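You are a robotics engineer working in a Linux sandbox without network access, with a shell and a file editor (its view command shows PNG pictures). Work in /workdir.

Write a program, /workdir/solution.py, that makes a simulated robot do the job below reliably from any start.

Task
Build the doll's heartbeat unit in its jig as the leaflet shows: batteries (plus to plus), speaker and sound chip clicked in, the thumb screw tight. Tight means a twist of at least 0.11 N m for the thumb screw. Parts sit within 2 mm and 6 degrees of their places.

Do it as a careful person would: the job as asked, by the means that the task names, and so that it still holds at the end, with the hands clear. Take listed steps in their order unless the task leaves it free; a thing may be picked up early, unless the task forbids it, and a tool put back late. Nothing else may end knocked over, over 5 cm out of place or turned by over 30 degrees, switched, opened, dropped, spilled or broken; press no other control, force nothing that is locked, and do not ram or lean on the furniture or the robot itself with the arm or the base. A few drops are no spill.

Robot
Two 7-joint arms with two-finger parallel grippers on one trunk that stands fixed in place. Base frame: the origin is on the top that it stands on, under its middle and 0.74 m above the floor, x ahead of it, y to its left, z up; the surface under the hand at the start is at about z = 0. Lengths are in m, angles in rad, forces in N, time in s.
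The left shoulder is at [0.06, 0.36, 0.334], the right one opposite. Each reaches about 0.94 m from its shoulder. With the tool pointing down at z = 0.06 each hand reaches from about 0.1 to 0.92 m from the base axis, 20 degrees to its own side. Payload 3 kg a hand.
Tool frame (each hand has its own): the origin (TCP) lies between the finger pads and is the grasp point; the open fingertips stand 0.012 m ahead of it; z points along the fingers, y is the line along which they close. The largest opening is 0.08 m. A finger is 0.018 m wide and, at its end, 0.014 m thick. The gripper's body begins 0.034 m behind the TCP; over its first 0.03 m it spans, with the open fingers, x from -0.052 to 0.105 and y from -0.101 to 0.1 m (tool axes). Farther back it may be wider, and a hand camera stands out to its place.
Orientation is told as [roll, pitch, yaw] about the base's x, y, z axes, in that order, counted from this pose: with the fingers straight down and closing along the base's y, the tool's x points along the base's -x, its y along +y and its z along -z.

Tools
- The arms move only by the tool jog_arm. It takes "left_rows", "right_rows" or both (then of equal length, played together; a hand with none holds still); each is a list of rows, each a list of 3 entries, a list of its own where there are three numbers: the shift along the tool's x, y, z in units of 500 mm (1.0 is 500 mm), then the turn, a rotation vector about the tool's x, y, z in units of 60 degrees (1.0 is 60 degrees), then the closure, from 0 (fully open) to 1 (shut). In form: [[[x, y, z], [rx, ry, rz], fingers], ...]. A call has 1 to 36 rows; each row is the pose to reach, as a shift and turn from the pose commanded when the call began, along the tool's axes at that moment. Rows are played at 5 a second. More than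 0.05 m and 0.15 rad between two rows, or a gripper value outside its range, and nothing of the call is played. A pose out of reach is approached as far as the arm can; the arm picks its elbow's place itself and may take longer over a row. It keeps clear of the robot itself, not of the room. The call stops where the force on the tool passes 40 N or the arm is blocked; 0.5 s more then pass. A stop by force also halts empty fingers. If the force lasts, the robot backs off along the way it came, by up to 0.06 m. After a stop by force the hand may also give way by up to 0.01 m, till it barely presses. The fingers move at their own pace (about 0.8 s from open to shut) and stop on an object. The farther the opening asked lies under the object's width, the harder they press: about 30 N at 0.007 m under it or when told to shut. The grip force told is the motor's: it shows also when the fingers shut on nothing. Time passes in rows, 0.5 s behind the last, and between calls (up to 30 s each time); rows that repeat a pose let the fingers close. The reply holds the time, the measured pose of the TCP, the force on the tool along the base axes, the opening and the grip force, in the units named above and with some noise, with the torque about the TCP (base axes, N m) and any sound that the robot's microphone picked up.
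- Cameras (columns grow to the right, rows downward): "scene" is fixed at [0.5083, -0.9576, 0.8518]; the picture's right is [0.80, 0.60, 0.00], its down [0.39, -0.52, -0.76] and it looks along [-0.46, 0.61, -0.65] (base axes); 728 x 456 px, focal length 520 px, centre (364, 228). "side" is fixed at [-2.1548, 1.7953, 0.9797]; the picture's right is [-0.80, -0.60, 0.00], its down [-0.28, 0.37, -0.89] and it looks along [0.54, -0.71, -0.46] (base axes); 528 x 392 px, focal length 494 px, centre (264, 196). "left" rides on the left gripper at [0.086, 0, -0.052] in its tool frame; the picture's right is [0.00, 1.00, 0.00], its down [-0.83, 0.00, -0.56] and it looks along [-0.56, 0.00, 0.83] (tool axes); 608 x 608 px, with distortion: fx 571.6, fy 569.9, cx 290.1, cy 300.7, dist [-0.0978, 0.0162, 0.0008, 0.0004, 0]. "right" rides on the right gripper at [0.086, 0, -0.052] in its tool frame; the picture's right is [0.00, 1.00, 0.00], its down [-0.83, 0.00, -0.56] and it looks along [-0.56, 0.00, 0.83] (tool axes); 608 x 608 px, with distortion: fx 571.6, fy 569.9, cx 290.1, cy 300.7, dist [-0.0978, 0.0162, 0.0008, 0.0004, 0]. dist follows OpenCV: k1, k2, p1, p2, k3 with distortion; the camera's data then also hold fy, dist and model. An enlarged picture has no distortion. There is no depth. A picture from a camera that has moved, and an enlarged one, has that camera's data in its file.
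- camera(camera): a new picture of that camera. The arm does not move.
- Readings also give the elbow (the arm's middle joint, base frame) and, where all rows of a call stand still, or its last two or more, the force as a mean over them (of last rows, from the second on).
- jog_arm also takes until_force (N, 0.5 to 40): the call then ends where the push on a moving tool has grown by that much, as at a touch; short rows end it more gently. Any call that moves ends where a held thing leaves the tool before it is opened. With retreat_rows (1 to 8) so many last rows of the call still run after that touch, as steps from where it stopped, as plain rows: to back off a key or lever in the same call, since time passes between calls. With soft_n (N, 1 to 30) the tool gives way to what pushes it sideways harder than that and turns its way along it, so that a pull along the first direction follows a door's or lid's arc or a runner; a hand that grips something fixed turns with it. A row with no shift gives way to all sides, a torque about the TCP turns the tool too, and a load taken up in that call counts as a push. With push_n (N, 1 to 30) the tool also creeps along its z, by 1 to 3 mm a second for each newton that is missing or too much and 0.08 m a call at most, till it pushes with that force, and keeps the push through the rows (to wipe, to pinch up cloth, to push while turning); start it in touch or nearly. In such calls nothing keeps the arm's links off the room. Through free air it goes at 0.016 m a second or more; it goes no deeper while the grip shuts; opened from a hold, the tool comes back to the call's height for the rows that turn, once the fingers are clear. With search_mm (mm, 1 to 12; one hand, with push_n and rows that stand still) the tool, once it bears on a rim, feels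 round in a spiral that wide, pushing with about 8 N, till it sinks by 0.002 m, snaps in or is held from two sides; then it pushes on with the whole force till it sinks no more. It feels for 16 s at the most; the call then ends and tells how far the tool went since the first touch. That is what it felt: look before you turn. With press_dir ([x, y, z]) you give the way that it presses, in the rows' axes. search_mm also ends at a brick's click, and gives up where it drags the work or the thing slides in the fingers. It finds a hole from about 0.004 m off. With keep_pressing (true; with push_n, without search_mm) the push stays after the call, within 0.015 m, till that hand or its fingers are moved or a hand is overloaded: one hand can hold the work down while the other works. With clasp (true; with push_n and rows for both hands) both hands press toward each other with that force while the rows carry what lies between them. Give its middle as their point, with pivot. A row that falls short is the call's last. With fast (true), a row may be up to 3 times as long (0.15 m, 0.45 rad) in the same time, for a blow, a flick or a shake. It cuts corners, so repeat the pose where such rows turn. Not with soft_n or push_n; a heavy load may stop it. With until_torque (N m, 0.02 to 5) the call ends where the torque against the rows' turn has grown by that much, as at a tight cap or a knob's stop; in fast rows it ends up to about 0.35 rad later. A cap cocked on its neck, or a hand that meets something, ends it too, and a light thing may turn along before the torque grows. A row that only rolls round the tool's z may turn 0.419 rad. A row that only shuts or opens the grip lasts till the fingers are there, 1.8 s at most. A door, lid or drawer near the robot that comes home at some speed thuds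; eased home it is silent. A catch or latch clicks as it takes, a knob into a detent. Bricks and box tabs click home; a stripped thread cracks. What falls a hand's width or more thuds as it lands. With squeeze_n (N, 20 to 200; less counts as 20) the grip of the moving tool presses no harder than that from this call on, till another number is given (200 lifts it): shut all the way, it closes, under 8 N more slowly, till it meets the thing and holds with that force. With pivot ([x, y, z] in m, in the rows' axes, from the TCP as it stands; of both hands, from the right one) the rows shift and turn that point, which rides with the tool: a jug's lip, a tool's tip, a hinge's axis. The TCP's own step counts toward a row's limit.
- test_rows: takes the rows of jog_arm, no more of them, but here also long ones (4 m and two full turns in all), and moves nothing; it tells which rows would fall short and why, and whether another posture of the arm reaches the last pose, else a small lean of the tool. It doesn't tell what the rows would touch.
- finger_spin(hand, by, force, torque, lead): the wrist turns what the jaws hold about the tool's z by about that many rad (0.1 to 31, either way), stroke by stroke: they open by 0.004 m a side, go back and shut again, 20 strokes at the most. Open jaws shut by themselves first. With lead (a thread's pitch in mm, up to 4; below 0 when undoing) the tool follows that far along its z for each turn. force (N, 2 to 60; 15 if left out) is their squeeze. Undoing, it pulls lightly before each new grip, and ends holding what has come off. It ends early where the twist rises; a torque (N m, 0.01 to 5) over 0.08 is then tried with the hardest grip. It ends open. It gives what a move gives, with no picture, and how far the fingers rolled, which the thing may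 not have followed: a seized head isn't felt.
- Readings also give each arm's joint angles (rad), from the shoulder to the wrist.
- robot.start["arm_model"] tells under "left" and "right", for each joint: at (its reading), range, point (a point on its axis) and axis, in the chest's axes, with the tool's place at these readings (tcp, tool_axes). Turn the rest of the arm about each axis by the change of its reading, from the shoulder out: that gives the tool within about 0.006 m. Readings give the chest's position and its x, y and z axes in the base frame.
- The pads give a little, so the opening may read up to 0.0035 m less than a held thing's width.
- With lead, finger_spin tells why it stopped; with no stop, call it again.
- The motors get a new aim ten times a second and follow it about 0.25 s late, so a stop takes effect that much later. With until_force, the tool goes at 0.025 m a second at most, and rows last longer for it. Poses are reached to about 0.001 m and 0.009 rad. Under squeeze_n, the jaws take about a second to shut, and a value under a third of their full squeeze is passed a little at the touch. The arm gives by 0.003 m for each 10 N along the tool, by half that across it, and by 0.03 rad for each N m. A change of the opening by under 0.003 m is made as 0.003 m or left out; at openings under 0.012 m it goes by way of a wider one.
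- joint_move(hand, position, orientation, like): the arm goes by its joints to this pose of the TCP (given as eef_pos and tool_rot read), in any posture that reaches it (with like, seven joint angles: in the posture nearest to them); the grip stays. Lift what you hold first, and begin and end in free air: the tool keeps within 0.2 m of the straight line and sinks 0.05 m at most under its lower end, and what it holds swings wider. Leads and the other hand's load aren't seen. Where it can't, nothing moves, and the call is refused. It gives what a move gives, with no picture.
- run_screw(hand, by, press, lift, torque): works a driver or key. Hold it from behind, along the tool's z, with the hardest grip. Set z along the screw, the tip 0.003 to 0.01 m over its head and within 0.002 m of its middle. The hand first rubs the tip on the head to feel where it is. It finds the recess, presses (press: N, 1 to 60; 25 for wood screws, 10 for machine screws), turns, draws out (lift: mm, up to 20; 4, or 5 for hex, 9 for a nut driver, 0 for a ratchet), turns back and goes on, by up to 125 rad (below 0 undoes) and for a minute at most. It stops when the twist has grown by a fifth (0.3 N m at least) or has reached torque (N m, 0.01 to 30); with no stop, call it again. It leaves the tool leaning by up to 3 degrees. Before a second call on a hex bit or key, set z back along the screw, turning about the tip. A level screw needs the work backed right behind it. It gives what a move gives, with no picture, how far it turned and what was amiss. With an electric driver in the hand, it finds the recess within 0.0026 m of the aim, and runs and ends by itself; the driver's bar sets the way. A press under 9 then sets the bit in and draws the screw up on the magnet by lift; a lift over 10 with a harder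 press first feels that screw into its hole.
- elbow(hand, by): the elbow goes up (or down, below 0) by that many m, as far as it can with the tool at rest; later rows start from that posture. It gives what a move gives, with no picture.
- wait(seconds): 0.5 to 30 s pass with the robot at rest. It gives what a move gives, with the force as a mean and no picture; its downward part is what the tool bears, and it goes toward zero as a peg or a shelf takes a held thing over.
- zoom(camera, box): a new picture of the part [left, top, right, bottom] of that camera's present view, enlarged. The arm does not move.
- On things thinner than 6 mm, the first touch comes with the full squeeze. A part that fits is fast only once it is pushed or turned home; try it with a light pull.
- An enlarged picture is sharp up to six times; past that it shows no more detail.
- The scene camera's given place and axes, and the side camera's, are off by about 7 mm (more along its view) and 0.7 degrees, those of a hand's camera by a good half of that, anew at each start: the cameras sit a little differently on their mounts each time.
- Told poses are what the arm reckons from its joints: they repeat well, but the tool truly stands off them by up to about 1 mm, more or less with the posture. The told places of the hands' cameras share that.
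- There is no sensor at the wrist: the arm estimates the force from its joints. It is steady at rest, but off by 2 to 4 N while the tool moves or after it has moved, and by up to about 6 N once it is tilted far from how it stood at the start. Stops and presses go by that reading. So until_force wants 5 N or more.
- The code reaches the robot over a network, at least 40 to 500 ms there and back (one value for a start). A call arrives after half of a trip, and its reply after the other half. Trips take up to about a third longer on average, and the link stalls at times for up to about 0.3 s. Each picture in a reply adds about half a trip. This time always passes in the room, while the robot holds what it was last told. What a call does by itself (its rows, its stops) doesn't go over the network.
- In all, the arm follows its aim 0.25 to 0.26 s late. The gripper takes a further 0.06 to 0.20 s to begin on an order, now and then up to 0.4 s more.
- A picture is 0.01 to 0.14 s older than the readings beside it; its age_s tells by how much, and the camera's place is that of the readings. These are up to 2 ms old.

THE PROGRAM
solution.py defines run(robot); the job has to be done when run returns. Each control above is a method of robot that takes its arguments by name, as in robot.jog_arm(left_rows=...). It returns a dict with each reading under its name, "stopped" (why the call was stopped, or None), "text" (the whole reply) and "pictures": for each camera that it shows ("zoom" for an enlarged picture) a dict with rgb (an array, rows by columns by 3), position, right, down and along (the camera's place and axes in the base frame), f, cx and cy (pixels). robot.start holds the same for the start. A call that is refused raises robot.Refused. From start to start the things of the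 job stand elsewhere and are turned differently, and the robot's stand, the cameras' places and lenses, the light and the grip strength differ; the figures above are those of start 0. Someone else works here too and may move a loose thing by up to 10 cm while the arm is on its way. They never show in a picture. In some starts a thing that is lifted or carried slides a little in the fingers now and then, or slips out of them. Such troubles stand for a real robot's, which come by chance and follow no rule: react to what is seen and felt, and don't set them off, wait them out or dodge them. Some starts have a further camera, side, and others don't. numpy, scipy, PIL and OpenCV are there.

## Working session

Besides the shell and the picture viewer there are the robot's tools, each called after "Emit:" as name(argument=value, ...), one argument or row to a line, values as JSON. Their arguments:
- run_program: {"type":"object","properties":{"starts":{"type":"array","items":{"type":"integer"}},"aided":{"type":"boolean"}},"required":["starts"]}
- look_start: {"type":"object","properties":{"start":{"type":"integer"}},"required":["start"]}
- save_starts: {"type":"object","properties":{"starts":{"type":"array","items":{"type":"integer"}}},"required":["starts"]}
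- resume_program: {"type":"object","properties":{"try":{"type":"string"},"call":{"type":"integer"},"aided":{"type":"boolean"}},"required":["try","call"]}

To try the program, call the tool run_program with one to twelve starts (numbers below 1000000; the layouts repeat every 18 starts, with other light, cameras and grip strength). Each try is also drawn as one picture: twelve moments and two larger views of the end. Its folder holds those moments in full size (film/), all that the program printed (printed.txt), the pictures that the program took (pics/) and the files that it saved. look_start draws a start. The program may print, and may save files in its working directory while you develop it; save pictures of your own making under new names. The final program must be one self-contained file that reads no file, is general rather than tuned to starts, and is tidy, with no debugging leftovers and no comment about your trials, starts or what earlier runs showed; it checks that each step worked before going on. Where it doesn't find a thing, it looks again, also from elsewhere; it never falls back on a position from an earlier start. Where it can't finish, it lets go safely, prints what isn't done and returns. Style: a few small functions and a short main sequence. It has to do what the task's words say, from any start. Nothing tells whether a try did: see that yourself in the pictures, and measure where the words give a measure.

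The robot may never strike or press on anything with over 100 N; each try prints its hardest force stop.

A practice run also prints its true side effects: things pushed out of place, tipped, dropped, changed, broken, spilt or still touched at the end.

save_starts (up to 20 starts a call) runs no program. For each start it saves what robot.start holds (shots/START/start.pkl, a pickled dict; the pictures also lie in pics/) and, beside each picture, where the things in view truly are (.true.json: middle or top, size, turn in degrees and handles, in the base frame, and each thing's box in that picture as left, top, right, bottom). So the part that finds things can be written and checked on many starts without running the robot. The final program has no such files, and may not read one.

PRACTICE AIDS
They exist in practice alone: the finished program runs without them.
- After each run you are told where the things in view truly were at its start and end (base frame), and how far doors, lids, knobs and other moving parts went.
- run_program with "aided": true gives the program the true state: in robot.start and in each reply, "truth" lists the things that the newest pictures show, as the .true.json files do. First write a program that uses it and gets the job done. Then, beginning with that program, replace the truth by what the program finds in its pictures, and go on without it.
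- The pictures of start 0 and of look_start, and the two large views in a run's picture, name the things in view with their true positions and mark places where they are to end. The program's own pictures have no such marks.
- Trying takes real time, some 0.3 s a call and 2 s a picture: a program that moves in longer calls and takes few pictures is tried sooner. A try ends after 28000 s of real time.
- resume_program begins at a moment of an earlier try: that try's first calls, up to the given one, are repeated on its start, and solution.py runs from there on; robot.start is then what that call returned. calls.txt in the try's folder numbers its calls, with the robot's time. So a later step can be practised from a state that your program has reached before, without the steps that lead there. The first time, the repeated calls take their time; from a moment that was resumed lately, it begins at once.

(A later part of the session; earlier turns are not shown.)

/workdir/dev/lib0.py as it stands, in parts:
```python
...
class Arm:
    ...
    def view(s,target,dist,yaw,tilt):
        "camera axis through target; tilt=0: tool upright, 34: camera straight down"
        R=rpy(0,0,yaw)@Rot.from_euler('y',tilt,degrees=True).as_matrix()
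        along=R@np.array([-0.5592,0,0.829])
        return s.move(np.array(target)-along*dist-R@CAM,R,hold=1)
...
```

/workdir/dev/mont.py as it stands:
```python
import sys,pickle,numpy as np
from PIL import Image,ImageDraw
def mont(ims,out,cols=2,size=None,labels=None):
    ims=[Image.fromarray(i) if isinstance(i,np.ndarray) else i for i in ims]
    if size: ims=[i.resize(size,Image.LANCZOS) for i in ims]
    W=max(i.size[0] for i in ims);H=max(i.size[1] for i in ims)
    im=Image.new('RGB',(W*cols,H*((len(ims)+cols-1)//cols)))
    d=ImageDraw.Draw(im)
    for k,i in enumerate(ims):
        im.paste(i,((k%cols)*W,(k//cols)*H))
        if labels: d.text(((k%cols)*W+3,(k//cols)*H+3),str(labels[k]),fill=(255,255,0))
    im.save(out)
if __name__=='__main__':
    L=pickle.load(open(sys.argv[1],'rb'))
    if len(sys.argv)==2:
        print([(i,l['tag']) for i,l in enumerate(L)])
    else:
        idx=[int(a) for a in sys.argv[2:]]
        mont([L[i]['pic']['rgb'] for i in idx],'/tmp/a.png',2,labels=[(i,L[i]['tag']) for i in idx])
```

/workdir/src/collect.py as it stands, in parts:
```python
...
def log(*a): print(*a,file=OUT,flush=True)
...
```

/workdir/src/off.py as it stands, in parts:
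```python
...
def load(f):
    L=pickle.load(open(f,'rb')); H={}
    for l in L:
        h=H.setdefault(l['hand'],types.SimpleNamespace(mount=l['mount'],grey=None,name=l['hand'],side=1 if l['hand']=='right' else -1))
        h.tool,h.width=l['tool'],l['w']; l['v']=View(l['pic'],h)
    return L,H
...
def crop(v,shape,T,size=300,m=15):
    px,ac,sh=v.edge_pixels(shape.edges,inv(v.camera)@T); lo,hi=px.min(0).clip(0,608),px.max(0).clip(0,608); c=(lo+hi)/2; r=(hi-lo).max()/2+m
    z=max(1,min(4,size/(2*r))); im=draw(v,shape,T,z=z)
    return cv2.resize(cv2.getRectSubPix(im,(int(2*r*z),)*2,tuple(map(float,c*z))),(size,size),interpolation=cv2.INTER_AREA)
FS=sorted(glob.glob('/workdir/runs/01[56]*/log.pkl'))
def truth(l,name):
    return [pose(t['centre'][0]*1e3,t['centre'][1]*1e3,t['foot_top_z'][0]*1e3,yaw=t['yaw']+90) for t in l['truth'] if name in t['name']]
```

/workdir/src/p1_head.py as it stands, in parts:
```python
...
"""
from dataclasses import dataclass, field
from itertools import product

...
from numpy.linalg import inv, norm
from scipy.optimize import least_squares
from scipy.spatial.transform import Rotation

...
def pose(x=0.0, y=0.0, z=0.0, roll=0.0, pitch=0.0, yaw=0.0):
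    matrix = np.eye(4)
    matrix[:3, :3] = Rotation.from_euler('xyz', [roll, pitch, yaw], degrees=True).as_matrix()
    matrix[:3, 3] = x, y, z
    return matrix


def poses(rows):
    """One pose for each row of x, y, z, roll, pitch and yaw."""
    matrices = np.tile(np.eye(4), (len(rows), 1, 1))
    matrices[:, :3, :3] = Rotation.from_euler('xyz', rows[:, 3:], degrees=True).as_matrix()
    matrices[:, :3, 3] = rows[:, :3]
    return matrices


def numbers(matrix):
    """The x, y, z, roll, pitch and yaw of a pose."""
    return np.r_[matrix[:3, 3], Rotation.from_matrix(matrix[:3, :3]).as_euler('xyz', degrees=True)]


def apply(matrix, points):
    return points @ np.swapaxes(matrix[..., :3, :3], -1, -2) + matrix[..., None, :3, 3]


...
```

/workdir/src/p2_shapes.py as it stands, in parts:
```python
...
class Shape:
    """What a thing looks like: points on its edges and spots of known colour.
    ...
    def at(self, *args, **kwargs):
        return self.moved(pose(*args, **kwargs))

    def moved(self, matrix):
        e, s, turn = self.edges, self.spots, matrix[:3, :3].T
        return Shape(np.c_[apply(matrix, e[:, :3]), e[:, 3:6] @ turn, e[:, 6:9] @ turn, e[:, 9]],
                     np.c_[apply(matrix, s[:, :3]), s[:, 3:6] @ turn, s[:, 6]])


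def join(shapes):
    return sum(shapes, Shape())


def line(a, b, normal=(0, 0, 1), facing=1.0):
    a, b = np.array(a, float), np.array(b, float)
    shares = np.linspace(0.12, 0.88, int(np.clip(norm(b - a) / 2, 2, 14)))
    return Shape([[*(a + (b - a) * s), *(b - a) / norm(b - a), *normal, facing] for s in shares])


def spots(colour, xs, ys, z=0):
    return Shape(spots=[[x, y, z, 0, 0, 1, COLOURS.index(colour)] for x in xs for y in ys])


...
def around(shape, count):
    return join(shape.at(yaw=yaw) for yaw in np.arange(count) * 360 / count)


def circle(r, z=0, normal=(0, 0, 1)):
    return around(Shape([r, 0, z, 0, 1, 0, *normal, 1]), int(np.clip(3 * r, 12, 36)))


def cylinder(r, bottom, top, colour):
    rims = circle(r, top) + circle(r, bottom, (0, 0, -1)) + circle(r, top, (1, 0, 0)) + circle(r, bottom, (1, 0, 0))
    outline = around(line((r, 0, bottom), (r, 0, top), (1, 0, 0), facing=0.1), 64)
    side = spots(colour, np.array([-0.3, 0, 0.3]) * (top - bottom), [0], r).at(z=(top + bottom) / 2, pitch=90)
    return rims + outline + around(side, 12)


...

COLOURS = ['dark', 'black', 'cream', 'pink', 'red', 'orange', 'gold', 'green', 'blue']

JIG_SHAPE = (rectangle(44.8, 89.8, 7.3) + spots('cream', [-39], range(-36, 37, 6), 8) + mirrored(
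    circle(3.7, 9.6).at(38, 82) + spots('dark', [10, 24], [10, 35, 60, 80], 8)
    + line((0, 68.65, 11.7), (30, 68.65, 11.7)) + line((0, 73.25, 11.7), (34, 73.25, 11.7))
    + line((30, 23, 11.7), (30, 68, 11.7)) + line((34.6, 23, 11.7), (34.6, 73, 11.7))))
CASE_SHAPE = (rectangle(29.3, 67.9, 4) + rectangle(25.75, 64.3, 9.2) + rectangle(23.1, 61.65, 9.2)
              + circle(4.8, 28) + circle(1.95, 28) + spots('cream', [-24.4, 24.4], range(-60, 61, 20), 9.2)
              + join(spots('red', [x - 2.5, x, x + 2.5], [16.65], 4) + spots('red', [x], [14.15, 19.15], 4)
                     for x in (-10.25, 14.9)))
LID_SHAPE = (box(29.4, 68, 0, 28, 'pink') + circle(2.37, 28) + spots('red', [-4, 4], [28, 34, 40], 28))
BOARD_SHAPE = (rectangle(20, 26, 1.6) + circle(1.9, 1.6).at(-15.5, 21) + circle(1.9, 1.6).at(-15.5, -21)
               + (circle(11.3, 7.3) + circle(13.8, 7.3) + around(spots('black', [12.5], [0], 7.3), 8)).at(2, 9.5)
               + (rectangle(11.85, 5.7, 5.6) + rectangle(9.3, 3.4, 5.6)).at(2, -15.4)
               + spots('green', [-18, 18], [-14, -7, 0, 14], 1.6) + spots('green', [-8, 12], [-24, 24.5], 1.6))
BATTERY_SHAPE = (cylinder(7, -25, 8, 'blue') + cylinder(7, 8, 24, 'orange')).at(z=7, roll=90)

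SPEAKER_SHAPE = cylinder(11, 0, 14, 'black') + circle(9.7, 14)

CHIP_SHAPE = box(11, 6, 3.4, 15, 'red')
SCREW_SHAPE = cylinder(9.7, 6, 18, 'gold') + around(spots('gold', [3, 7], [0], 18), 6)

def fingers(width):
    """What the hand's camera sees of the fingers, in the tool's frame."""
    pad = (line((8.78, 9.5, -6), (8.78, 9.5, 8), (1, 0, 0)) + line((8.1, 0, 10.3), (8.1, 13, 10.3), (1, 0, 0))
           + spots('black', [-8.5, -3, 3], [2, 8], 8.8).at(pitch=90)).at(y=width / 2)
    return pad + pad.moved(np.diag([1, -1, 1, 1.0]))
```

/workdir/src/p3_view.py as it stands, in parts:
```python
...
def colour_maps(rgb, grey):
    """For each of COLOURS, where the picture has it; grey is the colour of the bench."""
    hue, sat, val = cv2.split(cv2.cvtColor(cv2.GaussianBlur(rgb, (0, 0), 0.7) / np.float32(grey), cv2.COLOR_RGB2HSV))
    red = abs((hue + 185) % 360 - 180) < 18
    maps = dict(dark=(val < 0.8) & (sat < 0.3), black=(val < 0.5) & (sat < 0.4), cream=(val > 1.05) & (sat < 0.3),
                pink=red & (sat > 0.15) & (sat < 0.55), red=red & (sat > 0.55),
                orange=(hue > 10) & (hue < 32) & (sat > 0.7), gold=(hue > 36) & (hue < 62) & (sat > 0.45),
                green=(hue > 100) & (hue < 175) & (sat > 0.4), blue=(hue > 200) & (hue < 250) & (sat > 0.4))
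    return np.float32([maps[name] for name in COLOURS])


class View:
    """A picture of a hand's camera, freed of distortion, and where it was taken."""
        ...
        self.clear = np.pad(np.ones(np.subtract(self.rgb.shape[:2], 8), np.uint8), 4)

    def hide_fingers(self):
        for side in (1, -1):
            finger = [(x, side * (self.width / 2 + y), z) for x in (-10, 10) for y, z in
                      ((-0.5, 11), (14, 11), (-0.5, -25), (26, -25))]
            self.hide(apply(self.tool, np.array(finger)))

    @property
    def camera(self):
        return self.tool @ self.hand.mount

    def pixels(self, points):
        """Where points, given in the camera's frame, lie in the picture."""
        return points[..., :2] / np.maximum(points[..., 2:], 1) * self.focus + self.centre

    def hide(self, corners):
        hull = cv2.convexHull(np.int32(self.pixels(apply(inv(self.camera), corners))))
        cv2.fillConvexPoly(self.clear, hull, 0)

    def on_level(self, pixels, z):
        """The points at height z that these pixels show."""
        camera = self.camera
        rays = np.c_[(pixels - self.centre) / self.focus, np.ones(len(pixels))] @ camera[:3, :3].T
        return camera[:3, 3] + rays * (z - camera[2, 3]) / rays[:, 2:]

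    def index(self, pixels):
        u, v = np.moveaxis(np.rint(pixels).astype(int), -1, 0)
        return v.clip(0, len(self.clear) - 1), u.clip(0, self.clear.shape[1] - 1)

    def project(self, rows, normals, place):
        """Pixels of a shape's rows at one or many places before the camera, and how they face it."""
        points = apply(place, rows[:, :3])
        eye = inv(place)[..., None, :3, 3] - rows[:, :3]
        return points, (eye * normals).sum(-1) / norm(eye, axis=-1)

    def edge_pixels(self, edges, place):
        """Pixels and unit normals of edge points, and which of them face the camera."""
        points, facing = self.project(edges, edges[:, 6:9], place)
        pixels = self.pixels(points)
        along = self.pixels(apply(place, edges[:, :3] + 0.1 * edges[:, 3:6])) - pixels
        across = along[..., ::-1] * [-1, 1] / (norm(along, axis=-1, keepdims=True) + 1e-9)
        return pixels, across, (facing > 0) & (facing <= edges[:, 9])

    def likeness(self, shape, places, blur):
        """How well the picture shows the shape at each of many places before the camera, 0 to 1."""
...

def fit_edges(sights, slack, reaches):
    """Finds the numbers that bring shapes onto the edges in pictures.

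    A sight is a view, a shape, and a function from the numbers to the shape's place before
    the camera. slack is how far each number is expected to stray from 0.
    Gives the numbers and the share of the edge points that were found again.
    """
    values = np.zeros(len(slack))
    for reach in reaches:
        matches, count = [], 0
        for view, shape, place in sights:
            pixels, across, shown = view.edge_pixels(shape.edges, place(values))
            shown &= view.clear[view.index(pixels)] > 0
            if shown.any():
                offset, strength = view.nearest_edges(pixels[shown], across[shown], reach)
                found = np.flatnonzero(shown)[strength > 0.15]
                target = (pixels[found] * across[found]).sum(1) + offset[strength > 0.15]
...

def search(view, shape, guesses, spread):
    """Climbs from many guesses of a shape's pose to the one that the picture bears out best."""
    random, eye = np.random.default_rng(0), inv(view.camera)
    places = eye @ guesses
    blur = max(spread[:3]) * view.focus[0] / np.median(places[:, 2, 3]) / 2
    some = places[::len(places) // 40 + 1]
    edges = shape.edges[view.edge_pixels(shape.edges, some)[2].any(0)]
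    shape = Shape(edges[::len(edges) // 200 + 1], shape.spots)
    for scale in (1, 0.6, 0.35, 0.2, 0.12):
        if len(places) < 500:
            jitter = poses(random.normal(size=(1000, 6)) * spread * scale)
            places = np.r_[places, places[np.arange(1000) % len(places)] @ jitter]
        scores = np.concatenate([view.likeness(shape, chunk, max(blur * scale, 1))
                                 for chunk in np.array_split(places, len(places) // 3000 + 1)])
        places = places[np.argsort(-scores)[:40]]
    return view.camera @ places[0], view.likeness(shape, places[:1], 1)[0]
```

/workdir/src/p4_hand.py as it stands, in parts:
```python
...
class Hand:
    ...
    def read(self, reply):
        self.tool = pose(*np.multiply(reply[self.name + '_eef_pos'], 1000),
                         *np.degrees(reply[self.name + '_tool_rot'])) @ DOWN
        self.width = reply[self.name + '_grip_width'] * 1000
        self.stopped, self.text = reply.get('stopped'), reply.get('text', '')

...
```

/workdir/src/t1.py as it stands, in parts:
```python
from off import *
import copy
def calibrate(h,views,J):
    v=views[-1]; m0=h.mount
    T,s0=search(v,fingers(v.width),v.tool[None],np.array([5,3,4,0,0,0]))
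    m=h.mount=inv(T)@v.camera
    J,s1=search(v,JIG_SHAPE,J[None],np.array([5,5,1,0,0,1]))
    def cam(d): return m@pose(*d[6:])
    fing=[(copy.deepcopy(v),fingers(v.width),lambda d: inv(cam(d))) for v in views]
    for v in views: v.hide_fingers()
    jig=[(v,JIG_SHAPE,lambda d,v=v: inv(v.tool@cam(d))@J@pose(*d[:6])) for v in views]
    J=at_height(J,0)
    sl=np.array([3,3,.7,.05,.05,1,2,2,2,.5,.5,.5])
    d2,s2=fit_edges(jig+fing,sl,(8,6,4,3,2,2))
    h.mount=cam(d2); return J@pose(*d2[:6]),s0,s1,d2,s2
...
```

```bash
cd /workdir/src; python3 - <<'E'
s=open('p3_view.py').read()
a=s.index("def search(")
s=s[:a]+'''def search(views, shape, guesses, spread):
    """Climbs from many guesses of a shape's pose to the one that the pictures bear out best."""
    def scores(places, blur):
        return np.concatenate([np.mean([view.likeness(shape, inv(view.camera) @ chunk, blur) for view in views], 0)
                               for chunk in np.array_split(places, len(places) // 3000 + 1)])

    random, some = np.random.default_rng(0), guesses[::len(guesses) // 40 + 1]
    shown = np.any([view.edge_pixels(shape.edges, inv(view.camera) @ some)[2] for view in views], axis=(0, 1))
    shape = Shape(shape.edges[shown][::shown.sum() // 200 + 1], shape.spots)
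    blur = max(spread[:3]) * views[0].focus[0] / np.median((inv(views[0].camera) @ some)[:, 2, 3]) / 2
    for scale in (1, 0.6, 0.35, 0.2, 0.12):
        if len(guesses) < 500:
            jitter = poses(random.normal(size=(1000, 6)) * spread * scale)
            guesses = np.r_[guesses, guesses[np.arange(1000) % len(guesses)] @ jitter]
        guesses = guesses[np.argsort(-scores(guesses, max(blur * scale, 1)))[:40]]
    return guesses[0], scores(guesses[:1], 1)[0]

'''
open('p3_view.py','w').write(s)
s=open('off.py').read()
s=s.replace("    for l in L:\n        h=H.set","    for l in sorted(L,key=lambda l:l['tag'] not in('survey','speaker')):\n        h=H.set")
open('off.py','w').write(s)
s=open('t1.py').read()
s=s.replace("search(v,fingers","search([v],fingers").replace("search(v,JIG","search(views,JIG")
open('t1.py','w').write(s)
E
python3 t1.py | cut -c1-150 | awk '{print}' ; cat > t2.py <<'E'
from off import *
PAL=np.array([[90,90,90],[0,0,0],[255,255,220],[255,150,200],[255,0,0],[255,128,0],[255,220,0],[0,200,0],[0,0,255]],np.uint8)
def cls(v):
    im=np.full(v.rgb.shape,170,np.uint8)
    for k in range(9): im[v.colours[k]>0]=PAL[k]
    return im
if __name__=='__main__':
  ims=[]
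  for s in ('9','14','10'):
    L,H=load([f for f in FS if f.endswith('start'+s+'/log.pkl')][0])
    for i in (1,7,9,13,17,19):
        ims+=[L[i]['v'].rgb.clip(0,255).astype(np.uint8)]
    for i in (1,7,9,13,17,19):
        ims+=[cls(L[i]['v'])]
  mont(ims,'/tmp/a.png',6,size=(250,250))
E
python3 t2.py
```

```text
start0 r [ 0.2   0.08  0.13 -0.03] [ 0.2  -0.03 -3.47 -0.31 -0.3  -0.18] d2 [ 0.37 -0.56  0.05] 0.97 0.67 0.92 0.9s
start0 l [-0.29  0.17 -0.29 -0.02] [ 2.71  0.29 10.94  0.14 -0.19 -0.38] d2 [0.08 0.27 0.39] 0.95 0.68 0.89 0.8s
start2 r [-0.08  0.53 -0.07 -0.18] [-1.2  -3.7   8.39 -0.18 -0.06 -0.23] d2 [-0.25 -0.25  0.38] 0.95 0.69 0.87 0.9s
start2 l [ 0.29 -0.21  0.    0.1 ] [ 3.35  3.48  1.33 -0.01  0.04 -0.2 ] d2 [-0.26  0.06  0.71] 0.96 0.71 0.89 0.8s
start9 r [-0.41 -0.09 -0.21 -0.07] [ 2.93  1.25 -1.53  0.4  -0.21 -0.13] d2 [ 0.29  0.69 -0.07] 0.97 0.69 0.90 0.8s
start9 l [ 0.19  0.7  -0.11  0.06] [-0.64 -3.95 -4.25 -0.08  0.34 -0.02] d2 [-0.63 -0.13  0.71] 0.95 0.73 0.82 0.8s
start1 r [-0.55  0.93 -0.07  0.04] [-3.35  3.74  7.96  0.37 -0.02  0.01] d2 [ 0.05  0.54 -0.2 ] 0.97 0.70 0.93 0.9s
start1 l [-0.11 -0.02 -0.3   0.06] [-0.7   4.05 -0.23 -0.26 -0.    0.12] d2 [ 0.15 -0.25  1.12] 0.96 0.71 0.90 0.9s
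start10 r [ 0.19 -0.2   0.06 -0.01] [-0.29 -3.3  -1.82  0.01 -0.14  0.12] d2 [0.22 0.02 0.05] 0.97 0.74 0.84 0.9s
start10 l [-0.23 -0.26 -0.12  0.13] [ 3.23  1.2   0.65  0.59 -0.12  0.16] d2 [ 0.39  0.88 -0.68] 0.93 0.69 0.89 0.9s
start11 r [-0.29 -0.04 -0.3  -0.09] [ 3.51  3.98 10.04 -0.39  0.49  0.23] d2 [-0.49 -0.63  0.09] 0.97 0.67 0.92 0.9s
start11 l [ 0.35 -0.41  0.25  0.08] [ 1.36  2.52  7.79 -0.17  0.28 -0.12] d2 [-0.44 -0.23  0.52] 0.96 0.69 0.87 0.8s
start12 r [ 0.96 -0.04 -0.03 -0.33] [ 0.84 -0.44 -3.79 -0.02 -0.15 -0.09] d2 [ 0.18 -0.08 -0.05] 0.97 0.70 0.88 0.8s
start12 l [ 0.25  0.15 -0.22 -0.01] [  6.31   2.13 -11.7   -0.25   0.13   0.17] d2 [-0.21 -0.23  0.44] 0.77 0.69 0.84 0.7s
start13 r [ 0.67 -0.07  0.17 -0.11] [-2.55  0.46 -0.33  0.11 -0.25 -0.09] d2 [0.29 0.24 0.1 ] 0.97 0.72 0.91 0.8s
start13 l [-0.32 -0.28 -0.1   0.3 ] [-4.08  0.88 -0.12  0.29  0.01 -0.01] d2 [-0.12  0.82  0.78] 0.87 0.70 0.87 0.9s
start14 r [-0.17 -0.21 -0.21 -0.06] [  4.95   0.2  -15.25   0.23   0.01   0.14] d2 [-0.03  0.48 -0.13] 0.97 0.74 0.89 0.8s
start14 l [ 0.12 -0.09 -0.17  0.18] [  5.68   1.39 -11.39   0.19  -0.17  -0.13] d2 [0.01 0.56 1.  ] 0.81 0.69 0.89 0.8s
start15 r [-0.16  0.11 -0.08 -0.07] [ 0.44 -1.49 -0.72 -0.57 -0.69 -0.47] d2 [ 0.89 -0.87  0.97] 0.94 0.66 0.88 0.9s
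start15 l [-0.21 -0.31 -0.31 -0.05] [  4.08   2.76 -12.9    0.06  -0.29  -0.07] d2 [0.42 0.34 0.93] 0.95 0.71 0.91 0.9s
start4 r [-0.09 -0.16 -0.24 -0.07] [-4.77 -1.19 -3.06  0.12  0.4   0.26] d2 [-0.43  0.17 -0.27] 0.95 0.66 0.92 0.8s
start4 l [-0.06  0.12 -0.09 -0.12] [ 1.91 -1.82  2.71  0.21  0.33  0.14] d2 [-0.48  0.31  0.13] 0.95 0.67 0.86 0.8s
start5 r [ 0.02  0.11 -0.17 -0.06] [-5.35 -2.99  0.02  0.18 -0.06 -0.01] d2 [0.07 0.36 0.13] 0.98 0.69 0.85 0.9s
start5 l [-0.07 -0.11  0.23  0.18] [ 2.36 -2.4   4.02 -0.02 -0.05  0.07] d2 [0.25 0.12 0.5 ] 0.96 0.70 0.90 0.8s
start6 r [-0.02 -0.06  0.05  0.07] [-6.74  2.35 11.84 -0.18 -0.52  0.01] d2 [ 0.67 -0.32  0.54] 0.96 0.65 0.90 0.8s
start6 l [ 0.05 -0.14  0.09  0.02] [ 1.77 -1.41 -6.63  0.09  0.02 -0.05] d2 [-0.1   0.24  0.78] 0.96 0.70 0.90 0.8s
start7 r [ 0.48 -0.95 -0.47 -0.1 ] [-0.85  1.88  2.35 -0.29  0.13  0.05] d2 [ 0.11 -0.17  1.1 ] 0.97 0.68 0.59 0.9s
start7 l [ 0.06 -0.59 -0.06 -0.03] [-0.84  2.02 14.14 -0.37  0.46 -0.03] d2 [-0.79 -0.5   0.66] 0.97 0.65 0.84 0.9s
start8 r [-0.07 -0.04 -0.2  -0.08] [ 3.3  -3.57  6.33 -0.11  0.    0.03] d2 [-0.01 -0.12  0.06] 0.98 0.64 0.89 0.9s
start8 l [-0.72  0.09 -0.29  0.06] [ 2.56 -0.74  8.4  -0.    0.25  0.19] d2 [-0.21  0.13  0.51] 0.95 0.67 0.91 0.9s
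```

View /tmp/a.png

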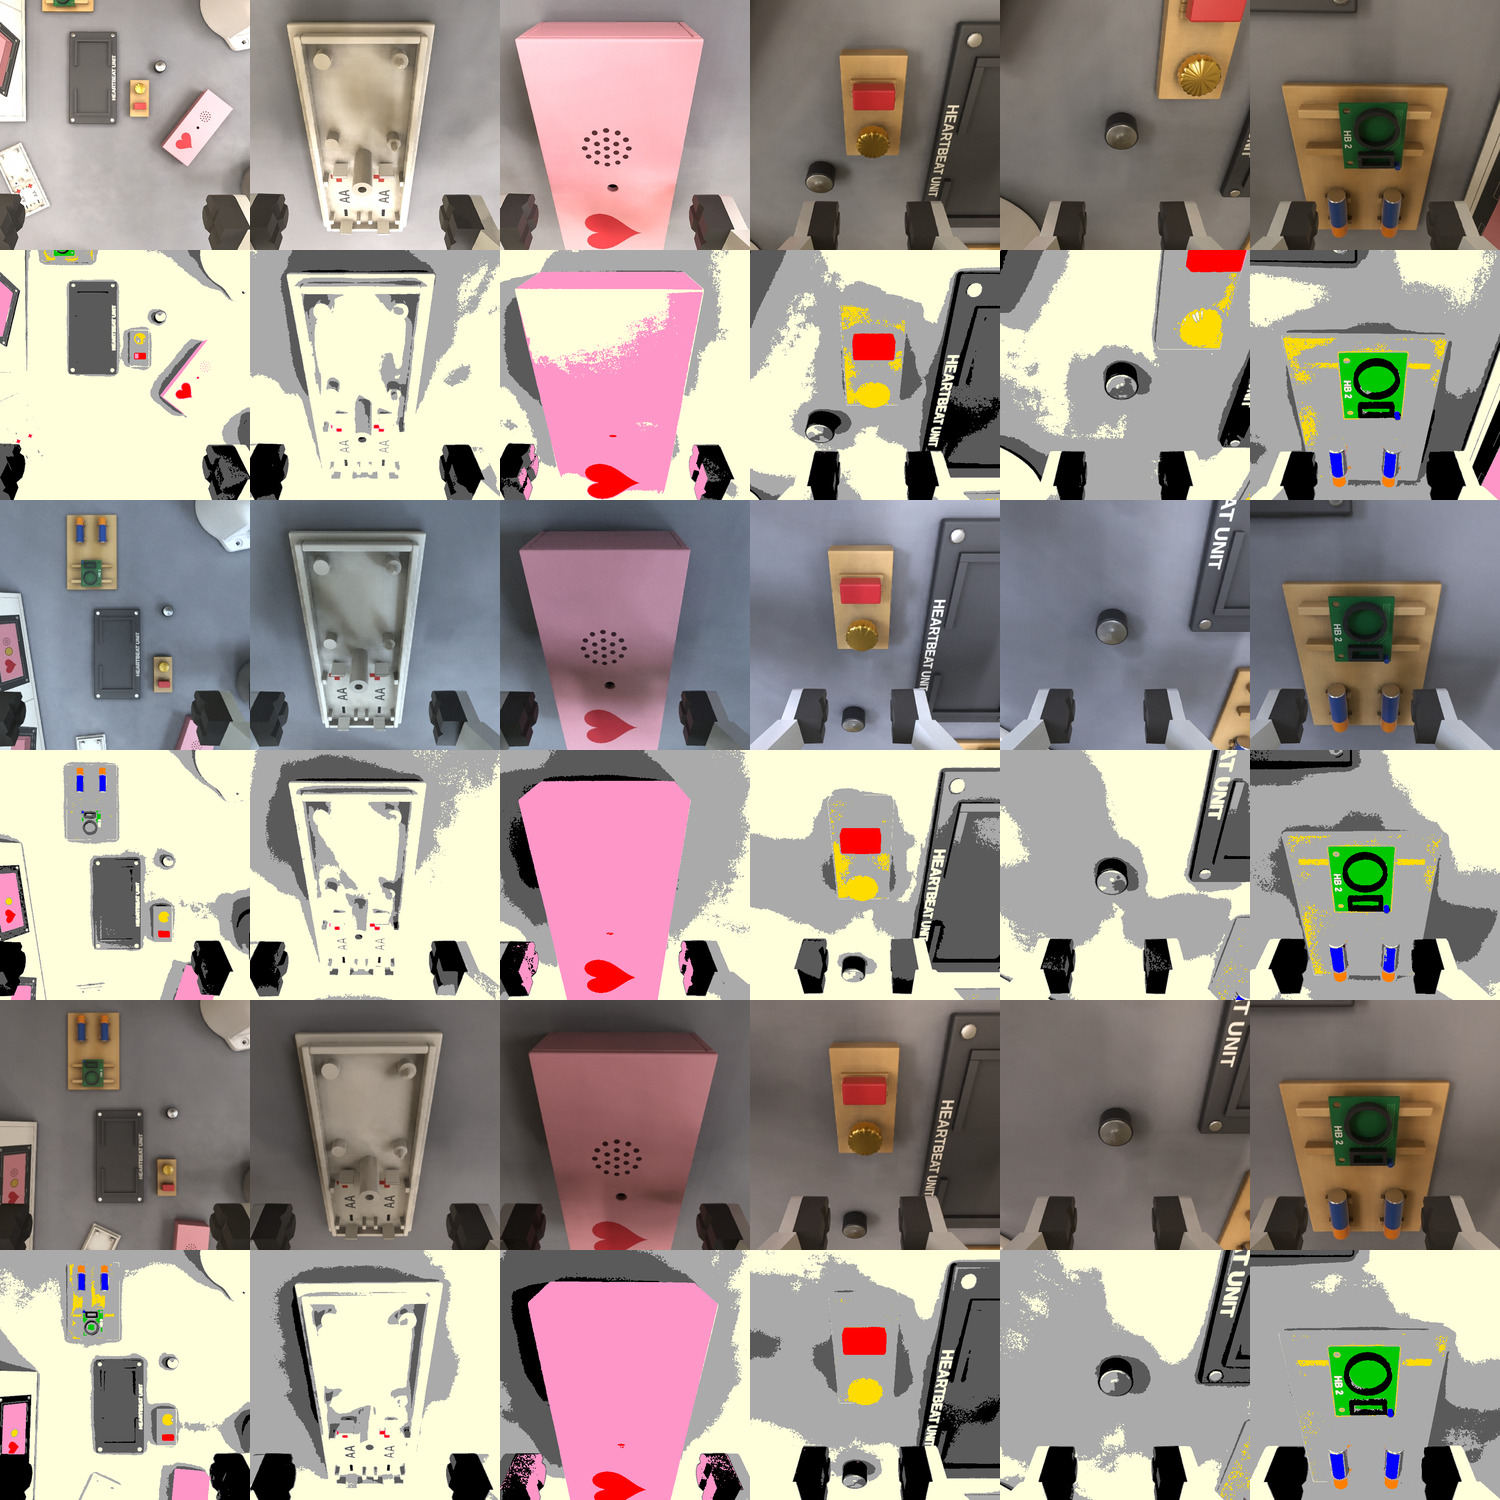

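```bash
cd /workdir/src; cat > t3.py <<'E'
from off import *
CAL=pickle.load(open('cal.pkl','rb'))
SH=dict(case=CASE_SHAPE,lid=LID_SHAPE,board=BOARD_SHAPE,battery=BATTERY_SHAPE,speaker=SPEAKER_SHAPE,chip=CHIP_SHAPE,screw=SCREW_SHAPE)
def loadc(f):
    L=pickle.load(open(f,'rb')); H={}
    for i in [1,17]+list(range(len(L))):
        l=L[i]
        h=H.setdefault(l['hand'],types.SimpleNamespace(mount=CAL[f,l['hand']][0],grey=None))
        h.tool,h.width=l['tool'],l['w']; l['v']=View(l['pic'],h); l['v'].hide_fingers()
    return L,H
if __name__=='__main__':
  st={}
  for f in FS:
    L,H=loadc(f)
    for l in L:
        v=l['v']; hsv=cv2.cvtColor(cv2.GaussianBlur(v.rgb,(0,0),.7)/np.float32(v.hand.grey),cv2.COLOR_RGB2HSV)
        st.setdefault(('table',l['tag']=='survey'),[]).append([0,0,np.median(hsv[...,2][hsv[...,1]<.2])])
        for n,s in dict(SH,jig=JIG_SHAPE).items():
            if l['tag'] not in('survey',n): continue
            for T in truth(l,n) if n!='jig' else [CAL[f,'right'][1]]:
                pts,fac=v.project(s.spots,s.spots[:,3:6],inv(v.camera)@T); at=v.index(v.pixels(pts)); ok=(fac>.25)&(v.clear[at]>0)
                for c in set(s.spots[ok,6]):
                    x=hsv[at][ok&(s.spots[:,6]==c)].copy()
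                    if COLOURS[int(c)] in('pink','red'): x[:,0]=(x[:,0]+180)%360-180
                    if len(x)>2: st.setdefault((n+' '+COLOURS[int(c)],l['tag']=='survey'),[]).append(np.median(x,0))
  for k in sorted(st): a=np.array(st[k]); print(k,len(a),'h',np.percentile(a[:,0],[2,50,98]).round(),'s',np.percentile(a[:,1],[2,50,98]),'v',np.percentile(a[:,2],[2,50,98]))
E
python3 t3.py
```

```text
('battery blue', False) 56 h [221. 223. 228.] s [0.36 0.53 0.63] v [0.5  0.86 1.06]
('battery blue', True) 58 h [222. 224. 226.] s [0.4  0.48 0.62] v [0.75 0.87 0.99]
('battery orange', False) 56 h [26. 28. 28.] s [0.7  0.81 0.86] v [0.78 1.24 1.68]
('battery orange', True) 58 h [27. 29. 31.] s [0.7  0.74 0.81] v [1.17 1.45 1.62]
('board black', False) 30 h [ 35.  45. 231.] s [0.05 0.1  0.18] v [0.21 0.28 0.36]
('board black', True) 29 h [ 82. 102. 120.] s [0.08 0.11 0.25] v [0.47 0.57 0.77]
('board green', False) 30 h [118. 126. 136.] s [0.5  0.57 0.66] v [0.4  0.53 0.66]
('board green', True) 29 h [106. 120. 126.] s [0.22 0.32 0.41] v [0.72 0.84 1.05]
('case cream', False) 30 h [ 40.  52. 144.] s [0.03 0.08 0.12] v [1.36 1.61 1.92]
('case cream', True) 27 h [ 43.  98. 190.] s [0.01 0.05 0.11] v [1.41 1.72 1.99]
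('case red', False) 30 h [ 3. 21. 62.] s [0.1  0.24 0.72] v [0.95 1.18 1.43]
('case red', True) 16 h [ 5.  6. 11.] s [0.36 0.58 0.68] v [1.17 1.36 1.53]
('chip red', False) 30 h [-0.  2.  3.] s [0.72 0.74 0.77] v [0.78 1.06 1.44]
('chip red', True) 31 h [ 0.  2. 14.] s [0.56 0.63 0.65] v [1.03 1.49 1.73]
('jig cream', True) 40 h [44. 58. 82.] s [0.04 0.06 0.09] v [1.   1.23 1.48]
('jig dark', True) 45 h [ 31.  46. 149.] s [0.01 0.03 0.05] v [0.56 0.63 0.78]
('lid pink', False) 30 h [-10.  -6.  -2.] s [0.2  0.32 0.35] v [1.11 1.39 1.77]
('lid pink', True) 31 h [-21.  -6.   1.] s [0.13 0.27 0.37] v [0.71 1.36 1.99]
('lid red', False) 29 h [-4. -3. -1.] s [0.66 0.7  0.73] v [1.12 1.33 1.63]
('lid red', True) 18 h [-4. -3. -3.] s [0.6  0.66 0.7 ] v [1.36 1.56 1.8 ]
('screw gold', False) 30 h [36. 39. 40.] s [0.72 0.75 0.79] v [0.68 0.82 1.05]
('screw gold', True) 30 h [42. 44. 56.] s [0.55 0.64 0.67] v [1.18 1.39 1.56]
('speaker black', False) 30 h [ 30. 180. 247.] s [0.03 0.04 0.07] v [0.18 0.27 0.34]
('speaker black', True) 28 h [ 29.  46. 290.] s [0.02 0.04 0.13] v [0.23 0.31 0.46]
('table', False) 298 h [0. 0. 0.] s [0. 0. 0.] v [0.62 0.87 1.15]
('table', True) 45 h [0. 0. 0.] s [0. 0. 0.] v [0.85 1.02 1.2 ]
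```

```bash
cd /workdir/src; python3 - <<'E'
s=open('p3_view.py').read()
a=s.index("    red = abs("); b=s.index("    return np.float32([maps")
s=s[:a]+'''    reddish = (hue > 325) | (hue < 15)
    maps = dict(dark=(val < 0.82) & (sat < 0.3), black=(val < 0.55) & (sat < 0.4), cream=(val > 1.25) & (sat < 0.2),
                pink=reddish & (sat > 0.09) & (sat < 0.48), red=reddish & (sat > 0.42),
                orange=(hue > 15) & (hue < 33) & (sat > 0.64),
                gold=((hue > 39.5) & (sat > 0.45) | (hue > 32) & (sat > 0.66)) & (hue < 62),
                green=(hue > 90) & (hue < 165) & (sat > 0.16), blue=(hue > 205) & (hue < 245) & (sat > 0.25))
'''+s[b:]
s+='''
def find(view, shape, colour, size):
    """Looks for a shape all over a picture taken from above; gives its pose and likeness."""
    step = 3 if size < 30 else 6
    stride = int(step * view.focus[0] / view.camera[2, 3])
    near = cv2.blur(view.colours[COLOURS.index(colour)] * view.clear, (5 * stride, 5 * stride))
    pixels = np.argwhere(near[::stride, ::stride] > (0.05 if size < 30 else 0.4))[:, ::-1] * stride
    if not len(pixels):
        return None, 0
    yaws = np.arange(0, 360, 10 if size > 15 else 20) if colour not in ('black', 'gold') else [0]
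    rows = np.array([[x, y, 5, 0, 0, yaw] for x, y, _ in view.on_level(pixels, 20) for yaw in yaws])
    return search([view], shape, poses(rows), np.array([step, step, step, 0, 0, 8 * (len(yaws) > 1)]))

'''
open('p3_view.py','w').write(s)
s=open('p2_shapes.py').read()
s=s.replace("around(spots('black', [12.5]","around(spots('dark', [12.5]")
s=s.replace('''              + circle(4.8, 28) + circle(1.95, 28) + spots''','''              + join(circle(3.4, 10.5).at(x, y) for x, y in product((-15.5, 15.5), (-55, -13)))
              + circle(4.8, 28) + circle(1.95, 28) + spots''')
open('p2_shapes.py','w').write(s)
E
cat > t4.py <<'E'
from t3 import *
C=dict(jig=('dark',90),case=('cream',70),lid=('pink',70),board=('green',26),battery=('blue',25),speaker=('black',11),chip=('red',11),screw=('gold',10))
res={}
for f in FS[int(sys.argv[1])::2]:
    L,H=loadc(f)
    for n,s in dict(SH,jig=JIG_SHAPE).items():
        Ts=[T for l in L[:3] for T in truth(l,n)] if n!='jig' else [CAL[f,'right'][1]]
        for k in range(3):
            t=time.time(); T,sc=find(L[k]['v'],s,*C[n]); t=time.time()-t
            if T is None: continue
            e=min((numbers(inv(U)@T) for U in Ts),key=lambda e:norm(e[:2]))
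            if n=='chip': e[5]=(e[5]+90)%180-90
            if n in('screw','speaker'): e[5]=0
            res.setdefault(n,[]).append((f[18:-8],k,sc,norm(e[:2]),abs(e[5]),t))
pickle.dump(res,open('t4_%s.pkl'%sys.argv[1],'wb'))
E
cat > t4s.py <<'E'
import pickle,numpy as np
R=[pickle.load(open(f't4_{k}.pkl','rb')) for k in(0,1)]
for n in R[0]:
    r=R[0][n]+R[1][n]; good=lambda x:x[3]<9 and x[4]<12
    best=[max((x for x in r if x[0]==s),key=lambda x:x[2]) for s in sorted(set(x[0] for x in r))]
    print(n,'best',np.round(sorted(x[2] for x in best if good(x))[:4],2),'err max %.1f %.1f'%(max([x[3] for x in best if good(x)]+[0]),max([x[4] for x in best if good(x)]+[0])),'t %.1f'%np.mean([x[5] for x in r]),'WRONG',[(x[0],x[1],round(x[2],2),round(x[3]),round(x[4])) for x in best if not good(x)])
    print('     false',[(x[0],x[1],round(x[2],2),round(x[3]),round(x[4])) for x in sorted(r,key=lambda x:-x[2]) if not good(x)][:5])
E
export OMP_NUM_THREADS=1; time (python3 t4.py 0 & python3 t4.py 1; wait); python3 t4s.py | sed 's/np.float64//g'
```

```text
case best [0.82 0.87 0.89 0.89] err max 2.2 0.9 t 0.9 WRONG []
     false [('start1', 1, (0.44), 132, 44), ('start2', 0, (0.44), 379, 17), ('start7', 0, (0.44), 372, 4), ('start9', 0, (0.43), 343, 80), ('start7', 1, (0.43), 134, 24)]
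lid best [0.71 0.83 0.88 0.9 ] err max 2.6 2.0 t 0.6 WRONG []
     false [('start8', 0, (0.62), 475, 19), ('start13', 0, (0.6), 520, 30), ('start5', 1, (0.59), 401, 4), ('start6', 1, (0.58), 456, 4), ('start0', 0, (0.58), 464, 18)]
board best [0.9  0.9  0.9  0.91] err max 3.2 1.1 t 0.6 WRONG []
     false [('start9', 1, (0.39), 13, 179)]
battery best [0.84 0.88 0.89 0.9 ] err max 3.3 1.6 t 0.8 WRONG []
     false []
speaker best [0.91 0.91 0.93 0.94] err max 5.8 0.0 t 0.3 WRONG [('start0', 0, (0.75), 355, 0), ('start11', 1, (0.72), 257, 0), ('start12', 0, (0.68), 378, 0), ('start13', 0, (0.73), 323, 0), ('start14', 1, (0.73), 320, 0), ('start5', 2, (0.67), 304, 0), ('start6', 1, (0.72), 293, 0), ('start8', 0, (0.73), 416, 0)]
     false [('start2', 0, (0.83), 214, 0), ('start0', 0, (0.75), 355, 0), ('start14', 1, (0.73), 320, 0), ('start8', 0, (0.73), 416, 0), ('start13', 0, (0.73), 323, 0)]
chip best [0.86 0.88 0.88 0.88] err max 5.0 4.5 t 0.4 WRONG []
     false [('start8', 0, (0.7), 359, 50), ('start0', 0, (0.69), 370, 55), ('start9', 2, (0.69), 100, 58), ('start13', 0, (0.67), 388, 48)]
screw best [0.75 0.86 0.86 0.87] err max 6.6 0.0 t 0.3 WRONG []
     false [('start6', 0, (0.61), 545, 0), ('start4', 0, (0.6), 554, 0), ('start14', 0, (0.59), 553, 0), ('start15', 0, (0.59), 550, 0), ('start0', 0, (0.59), 550, 0)]
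jig best [0.8  0.8  0.81 0.82] err max 3.0 0.8 t 1.8 WRONG []
     false [('start7', 0, (0.52), 15, 0), ('start15', 0, (0.5), 10, 1), ('start0', 0, (0.48), 391, 97), ('start11', 0, (0.47), 15, 1), ('start4', 0, (0.46), 18, 1)]
real	2m11.077s
user	3m55.377s
sys	0m4.606s
```

```bash
cd /workdir/src
python3 - <<'E'
s=open('p2_shapes.py').read()
s=s.replace("COLOURS = ['dark', 'black', 'cream',","COLOURS = ['dark', 'black', 'grey', 'cream',")
s=s.replace("SPEAKER_SHAPE = cylinder(11, 0, 14, 'black') + circle(9.7, 14)","""SPEAKER_SHAPE = (cylinder(11, 0, 14, 'black') + circle(9.7, 14)
                 + around(spots('dark', [10.4], [0], 14) + spots('grey', [5], [0], 14), 8))""")
s=s[:s.index("def fingers(")]+'''def fingers(width):
    """What the hand's camera sees of the fingers, in the tool's frame."""
    pad = (line((8.78, 9.5, -6), (8.78, 9.5, 8), (1, 0, 0)) + line((8.1, 0, 10.3), (8.1, 13, 10.3), (1, 0, 0))
           + spots('black', [-8.5, -3, 3], [2, 8], 8.8).at(pitch=90)).at(y=width / 2)
    return pad + pad.moved(np.diag([1, -1, 1, 1.0]))


# ---------------------------------------------------------------- parts

@dataclass(frozen=True, eq=False)
class Part:
    name: str
    shape: Shape
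    colour: str                 # its main colour
    size: tuple                 # half its width, half its length, its height
    symmetry: int = 360         # the least turn about z that changes nothing; 0 if it is round
    host: 'Part' = None         # what it goes into
    seat: np.ndarray = None     # its place in the host's frame
    grasp: np.ndarray = None    # the tool's place in its own frame, before pointing down
    width: float = 0            # its width between the fingers
    entered: float = 0          # the height over its seat under which it is past the rim
    clicks: bool = False

    def corners(self):
        x, y, z = self.size
        return np.array(list(product((-x, x), (-y, y), (0, z))))


JIG = Part('jig', JIG_SHAPE, 'dark', (45, 90, 12))
CASE = Part('case', CASE_SHAPE, 'cream', (29.3, 68, 28), 360, JIG, pose(z=8), pose(z=28), 9.6, 1.8)
BATTERIES = [Part(name, BATTERY_SHAPE, 'blue', (7, 25, 14), 360, CASE, pose(12.5 * side, 33.4, 4),
                  pose(2.5 * side, 0, 14), 50, 11, True) for name, side in (('first battery', 1), ('second battery', -1))]
BOARD = Part('board', BOARD_SHAPE, 'green', (20, 26, 7.3), 360, CASE, pose(0, -34, 10.5),
             pose(2, 8.5, 14.8, yaw=90), 27.6, 1.5)
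CHIP = Part('sound chip', CHIP_SHAPE, 'red', (11, 6, 15), 180, BOARD, pose(2, -15.4, 2), pose(z=17, yaw=90), 22, 2.4, True)
SPEAKER = Part('speaker', SPEAKER_SHAPE, 'black', (11, 11, 14), 0, BOARD, pose(2, 9.5, 1.6), pose(z=16, yaw=90), 22, 4, True)
LID = Part('lid', LID_SHAPE, 'pink', (29.4, 68, 28), 360, CASE, pose(z=4), pose(z=21, yaw=90), 58.8, 2.5)
SCREW = Part('thumb screw', SCREW_SHAPE, 'gold', (10, 10, 18), 0, LID, pose(z=21.5), pose(z=20, yaw=90), 19.4, 4.7)

'''
open('p2_shapes.py','w').write(s)

s=open('p3_view.py').read()
s=s.replace("cream=(val > 1.25) & (sat < 0.2),\n","\n                grey=(val > 0.55) & (sat < 0.25), cream=(val > 1.25) & (sat < 0.2),\n").replace("(sat < 0.4), \n","(sat < 0.4),\n")
a=s.index("    def hide_fingers"); b=s.index("    @property\n    def camera")
s=s[:a]+s[b:]
a=s.index("    def hide(self"); b=s.index("    def on_level")
s=s[:a]+'''    def without(self, *bodies):
        """The same view, blind where these bodies (their corners in the base frame) are."""
        view = copy.copy(self)
        view.clear = self.clear.copy()
        for corners in bodies:
            cv2.fillConvexPoly(view.clear, cv2.convexHull(np.int32(self.pixels(apply(inv(self.camera), corners)))), 0)
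        return view

    def without_fingers(self):
        finger = np.array([(x, self.width / 2 + y, z) for x in (-10, 10)
                           for y, z in ((-0.5, 11), (14, 11), (-0.5, -25), (26, -25))])
        return self.without(apply(self.tool, finger), apply(self.tool, finger * [1, -1, 1]))

'''+s[b:]
s=s[:s.index("def find(")]+'''def measure(views, part, guess, slack):
    """The exact pose of a part that lies within about slack of a guess, or None if it is not there."""
    slack = np.array(slack, float) * [1, 1, 1, 1, 1, part.symmetry > 0] + 1e-3
    start, _ = search(views, part.shape, guess[None], slack * [1, 1, 1, 0, 0, 1])
    offset = numbers(inv(guess) @ start)
    sights = [(view, part.shape, lambda d, view=view: inv(view.camera) @ guess @ pose(*d)) for view in views]
    values, share = fit_edges(sights, slack, (4, 3, 2, 2), offset)
    found = guess @ pose(*values)
    likeness = views[-1].likeness(part.shape, inv(views[-1].camera) @ found[None], 1)[0]
    return found if likeness > 0.55 else None


def scan(view, part):
    """The pose that looks most like the part in a picture taken from above, or None."""
    step, least = (3, 0.05) if part.size[1] < 30 else (6, 0.4)
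    stride = int(step * view.focus[0] / view.camera[2, 3])
    near = cv2.blur(view.colours[COLOURS.index(part.colour)] * view.clear, (5 * stride, 5 * stride))
    pixels = np.argwhere(near[::stride, ::stride] > least)[:, ::-1] * stride
    if not len(pixels):
        return None
    rows = [[x, y, 5, 0, 0, yaw] for x, y, _ in view.on_level(pixels, 5 + part.size[2])
            for yaw in range(0, part.symmetry or 1, 12)]
    return search([view], part.shape, poses(np.array(rows)), np.array([step] * 3 + [0, 0, 8 * (part.symmetry > 0)]))[0]


def spot(views, part):
    """Where two pictures from above agree that the part lies, or None."""
    best, best_likeness = None, 0.6
    for guess in [scan(view, part) for view in views]:
        if guess is not None:
            nearest = sorted(views, key=lambda view: norm((view.camera - guess)[:2, 3]))[:2]
            found, likeness = search(nearest, part.shape, guess[None], np.array([3, 3, 6, 0, 0, 3 * (part.symmetry > 0)]))
            if likeness > best_likeness:
                best, best_likeness = found, likeness
    return best

'''
s=s.replace("def fit_edges(sights, slack, reaches):","def fit_edges(sights, slack, reaches, values):").replace("    values = np.zeros(len(slack))\n","")
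open('p3_view.py','w').write(s)
s=open('p1_head.py').read()
s=s.replace("from dataclasses import dataclass, field\n","import copy\nfrom dataclasses import dataclass\n").replace("from scipy.optimize import least_squares\n","")
open('p1_head.py','w').write(s)
s=open('t3.py').read()
s=s.replace("l['v']=View(l['pic'],h); l['v'].hide_fingers()","l['v']=View(l['pic'],h).without_fingers()")
open('t3.py','w').write(s)
E
cat > t5.py <<'E'
from t3 import *
P=dict(case=CASE,lid=LID,board=BOARD,battery=BATTERIES[0],speaker=SPEAKER,chip=CHIP,screw=SCREW)
def err(n,Ts,T):
    e=min((numbers(T)-numbers(U) for U in Ts),key=lambda e:norm(e[:2]))
    e[5]=(e[5]+90)%180-90 if n=='chip' else 0 if n in('screw','speaker') else (e[5]+180)%360-180
    return e
res={}
for f in FS[int(sys.argv[1])::2]:
    L,H=loadc(f)
    for n,p in P.items():
        Ts=[T for l in L[:3] for T in truth(l,n)]
        T=spot([l['v'] for l in L[:3]],p) if n in sys.argv[2:] else Ts[0]@pose(2,-2,3,yaw=3)
        if T is None: print(f,n,'not spotted'); continue
        e=err(n,Ts,T)
        if norm(e[:3])>6 or abs(e[5])>8: print(f,n,'spot err',e)
        ls=[l for l in L if l['tag']==n]
        if not ls or not truth(ls[0],n): continue
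        if n=='battery': T=min(Ts,key=lambda T:T[0,3])@pose(2,-2,3,yaw=3)
        A=measure([ls[0]['v']],p,T,[4,4,4,.3,.3,4])
        B=None if A is None else measure([l['v'] for l in ls],p,A,[1.5,1.5,2,.3,.3,1.5])
        if B is None: print(f,n,'not measured',A is None); continue
        J=CAL[f,ls[0]['hand']][1]; dj=numbers(J)*[1,1,1,0,0,0]-([340,-210,0,0,0,0] if 'start9' in f else [290,-60,0,0,0,0])
        lk=[l['v'].likeness(p.shape,inv(l['v'].camera)@B[None],1)[0] for l in ls]
        res.setdefault(n,[]).append((err(n,truth(ls[0],n),A)-dj,err(n,truth(ls[0],n),B)-dj,lk,crop(ls[1]['v'],p.shape,B)))
pickle.dump(res,open('t5_%s.pkl'%sys.argv[1],'wb'))
E
cat > t5s.py <<'E'
from off import *
R=[pickle.load(open(f't5_{k}.pkl','rb')) for k in(0,1)]; ims=[]
for n in R[0]:
    r=R[0][n]+R[1][n]; A=np.array([x[0] for x in r])[:,[0,1,2,5]];B=np.array([x[1] for x in r])[:,[0,1,2,5]]
    print('%8s'%n,len(r),'A',A.mean(0),A.std(0),'B',B.mean(0),B.std(0),'like',np.min([x[2] for x in r],0)); ims+=[r[0][3],r[5][3]]
mont(ims,'/tmp/a.png',4)
E
export OMP_NUM_THREADS=1; time (python3 t5.py 0 speaker & python3 t5.py 1 speaker; wait); python3 t5s.py
```

```text
/workdir/runs/016_start7/log.pkl case not measured True
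/workdir/runs/015_start0/log.pkl case not measured True
     lid 15 A [ 0.1   0.56 -0.92  0.  ] [0.53 0.39 0.18 0.34] B [ 0.13  0.53 -0.87  0.02] [0.51 0.44 0.14 0.33] like [0.75 0.69]
   board 15 A [ 0.09 -0.14 -0.28  0.09] [0.33 0.3  0.23 0.32] B [0.   0.04 0.08 0.1 ] [0.28 0.49 0.56 0.33] like [0.78 0.7 ]
 battery 14 A [ 0.16 -0.11  1.33  0.31] [0.26 0.29 0.4  0.12] B [ 0.21 -0.03  1.1   0.23] [0.22 0.27 0.36 0.14] like [0.8  0.69]
 speaker 15 A [-0.15 -1.34 -1.63  0.  ] [0.38 0.58 0.66 0.  ] B [-0.12 -1.12 -0.93  0.  ] [0.35 0.7  0.42 0.  ] like [0.82 0.71]
    chip 15 A [ 0.14 -2.33 -3.13 -0.03] [0.17 0.42 0.54 0.19] B [ 0.14 -1.56 -1.04 -0.12] [0.16 0.59 0.61 0.35] like [0.73 0.73]
   screw 15 A [-0.08 -2.28 -2.58  0.  ] [0.4  2.2  2.49 0.  ] B [-0.1  -1.69 -1.38  0.  ] [0.35 0.8  0.7  0.  ] like [0.64 0.62]
    case 13 A [ 0.03 -0.05  0.32 -0.  ] [0.4  0.36 0.24 0.4 ] B [ 0.06 -0.09  0.29 -0.  ] [0.39 0.31 0.18 0.4 ] like [0.8  0.61]
real	0m52.871s
user	1m36.375s
sys	0m2.946s
```

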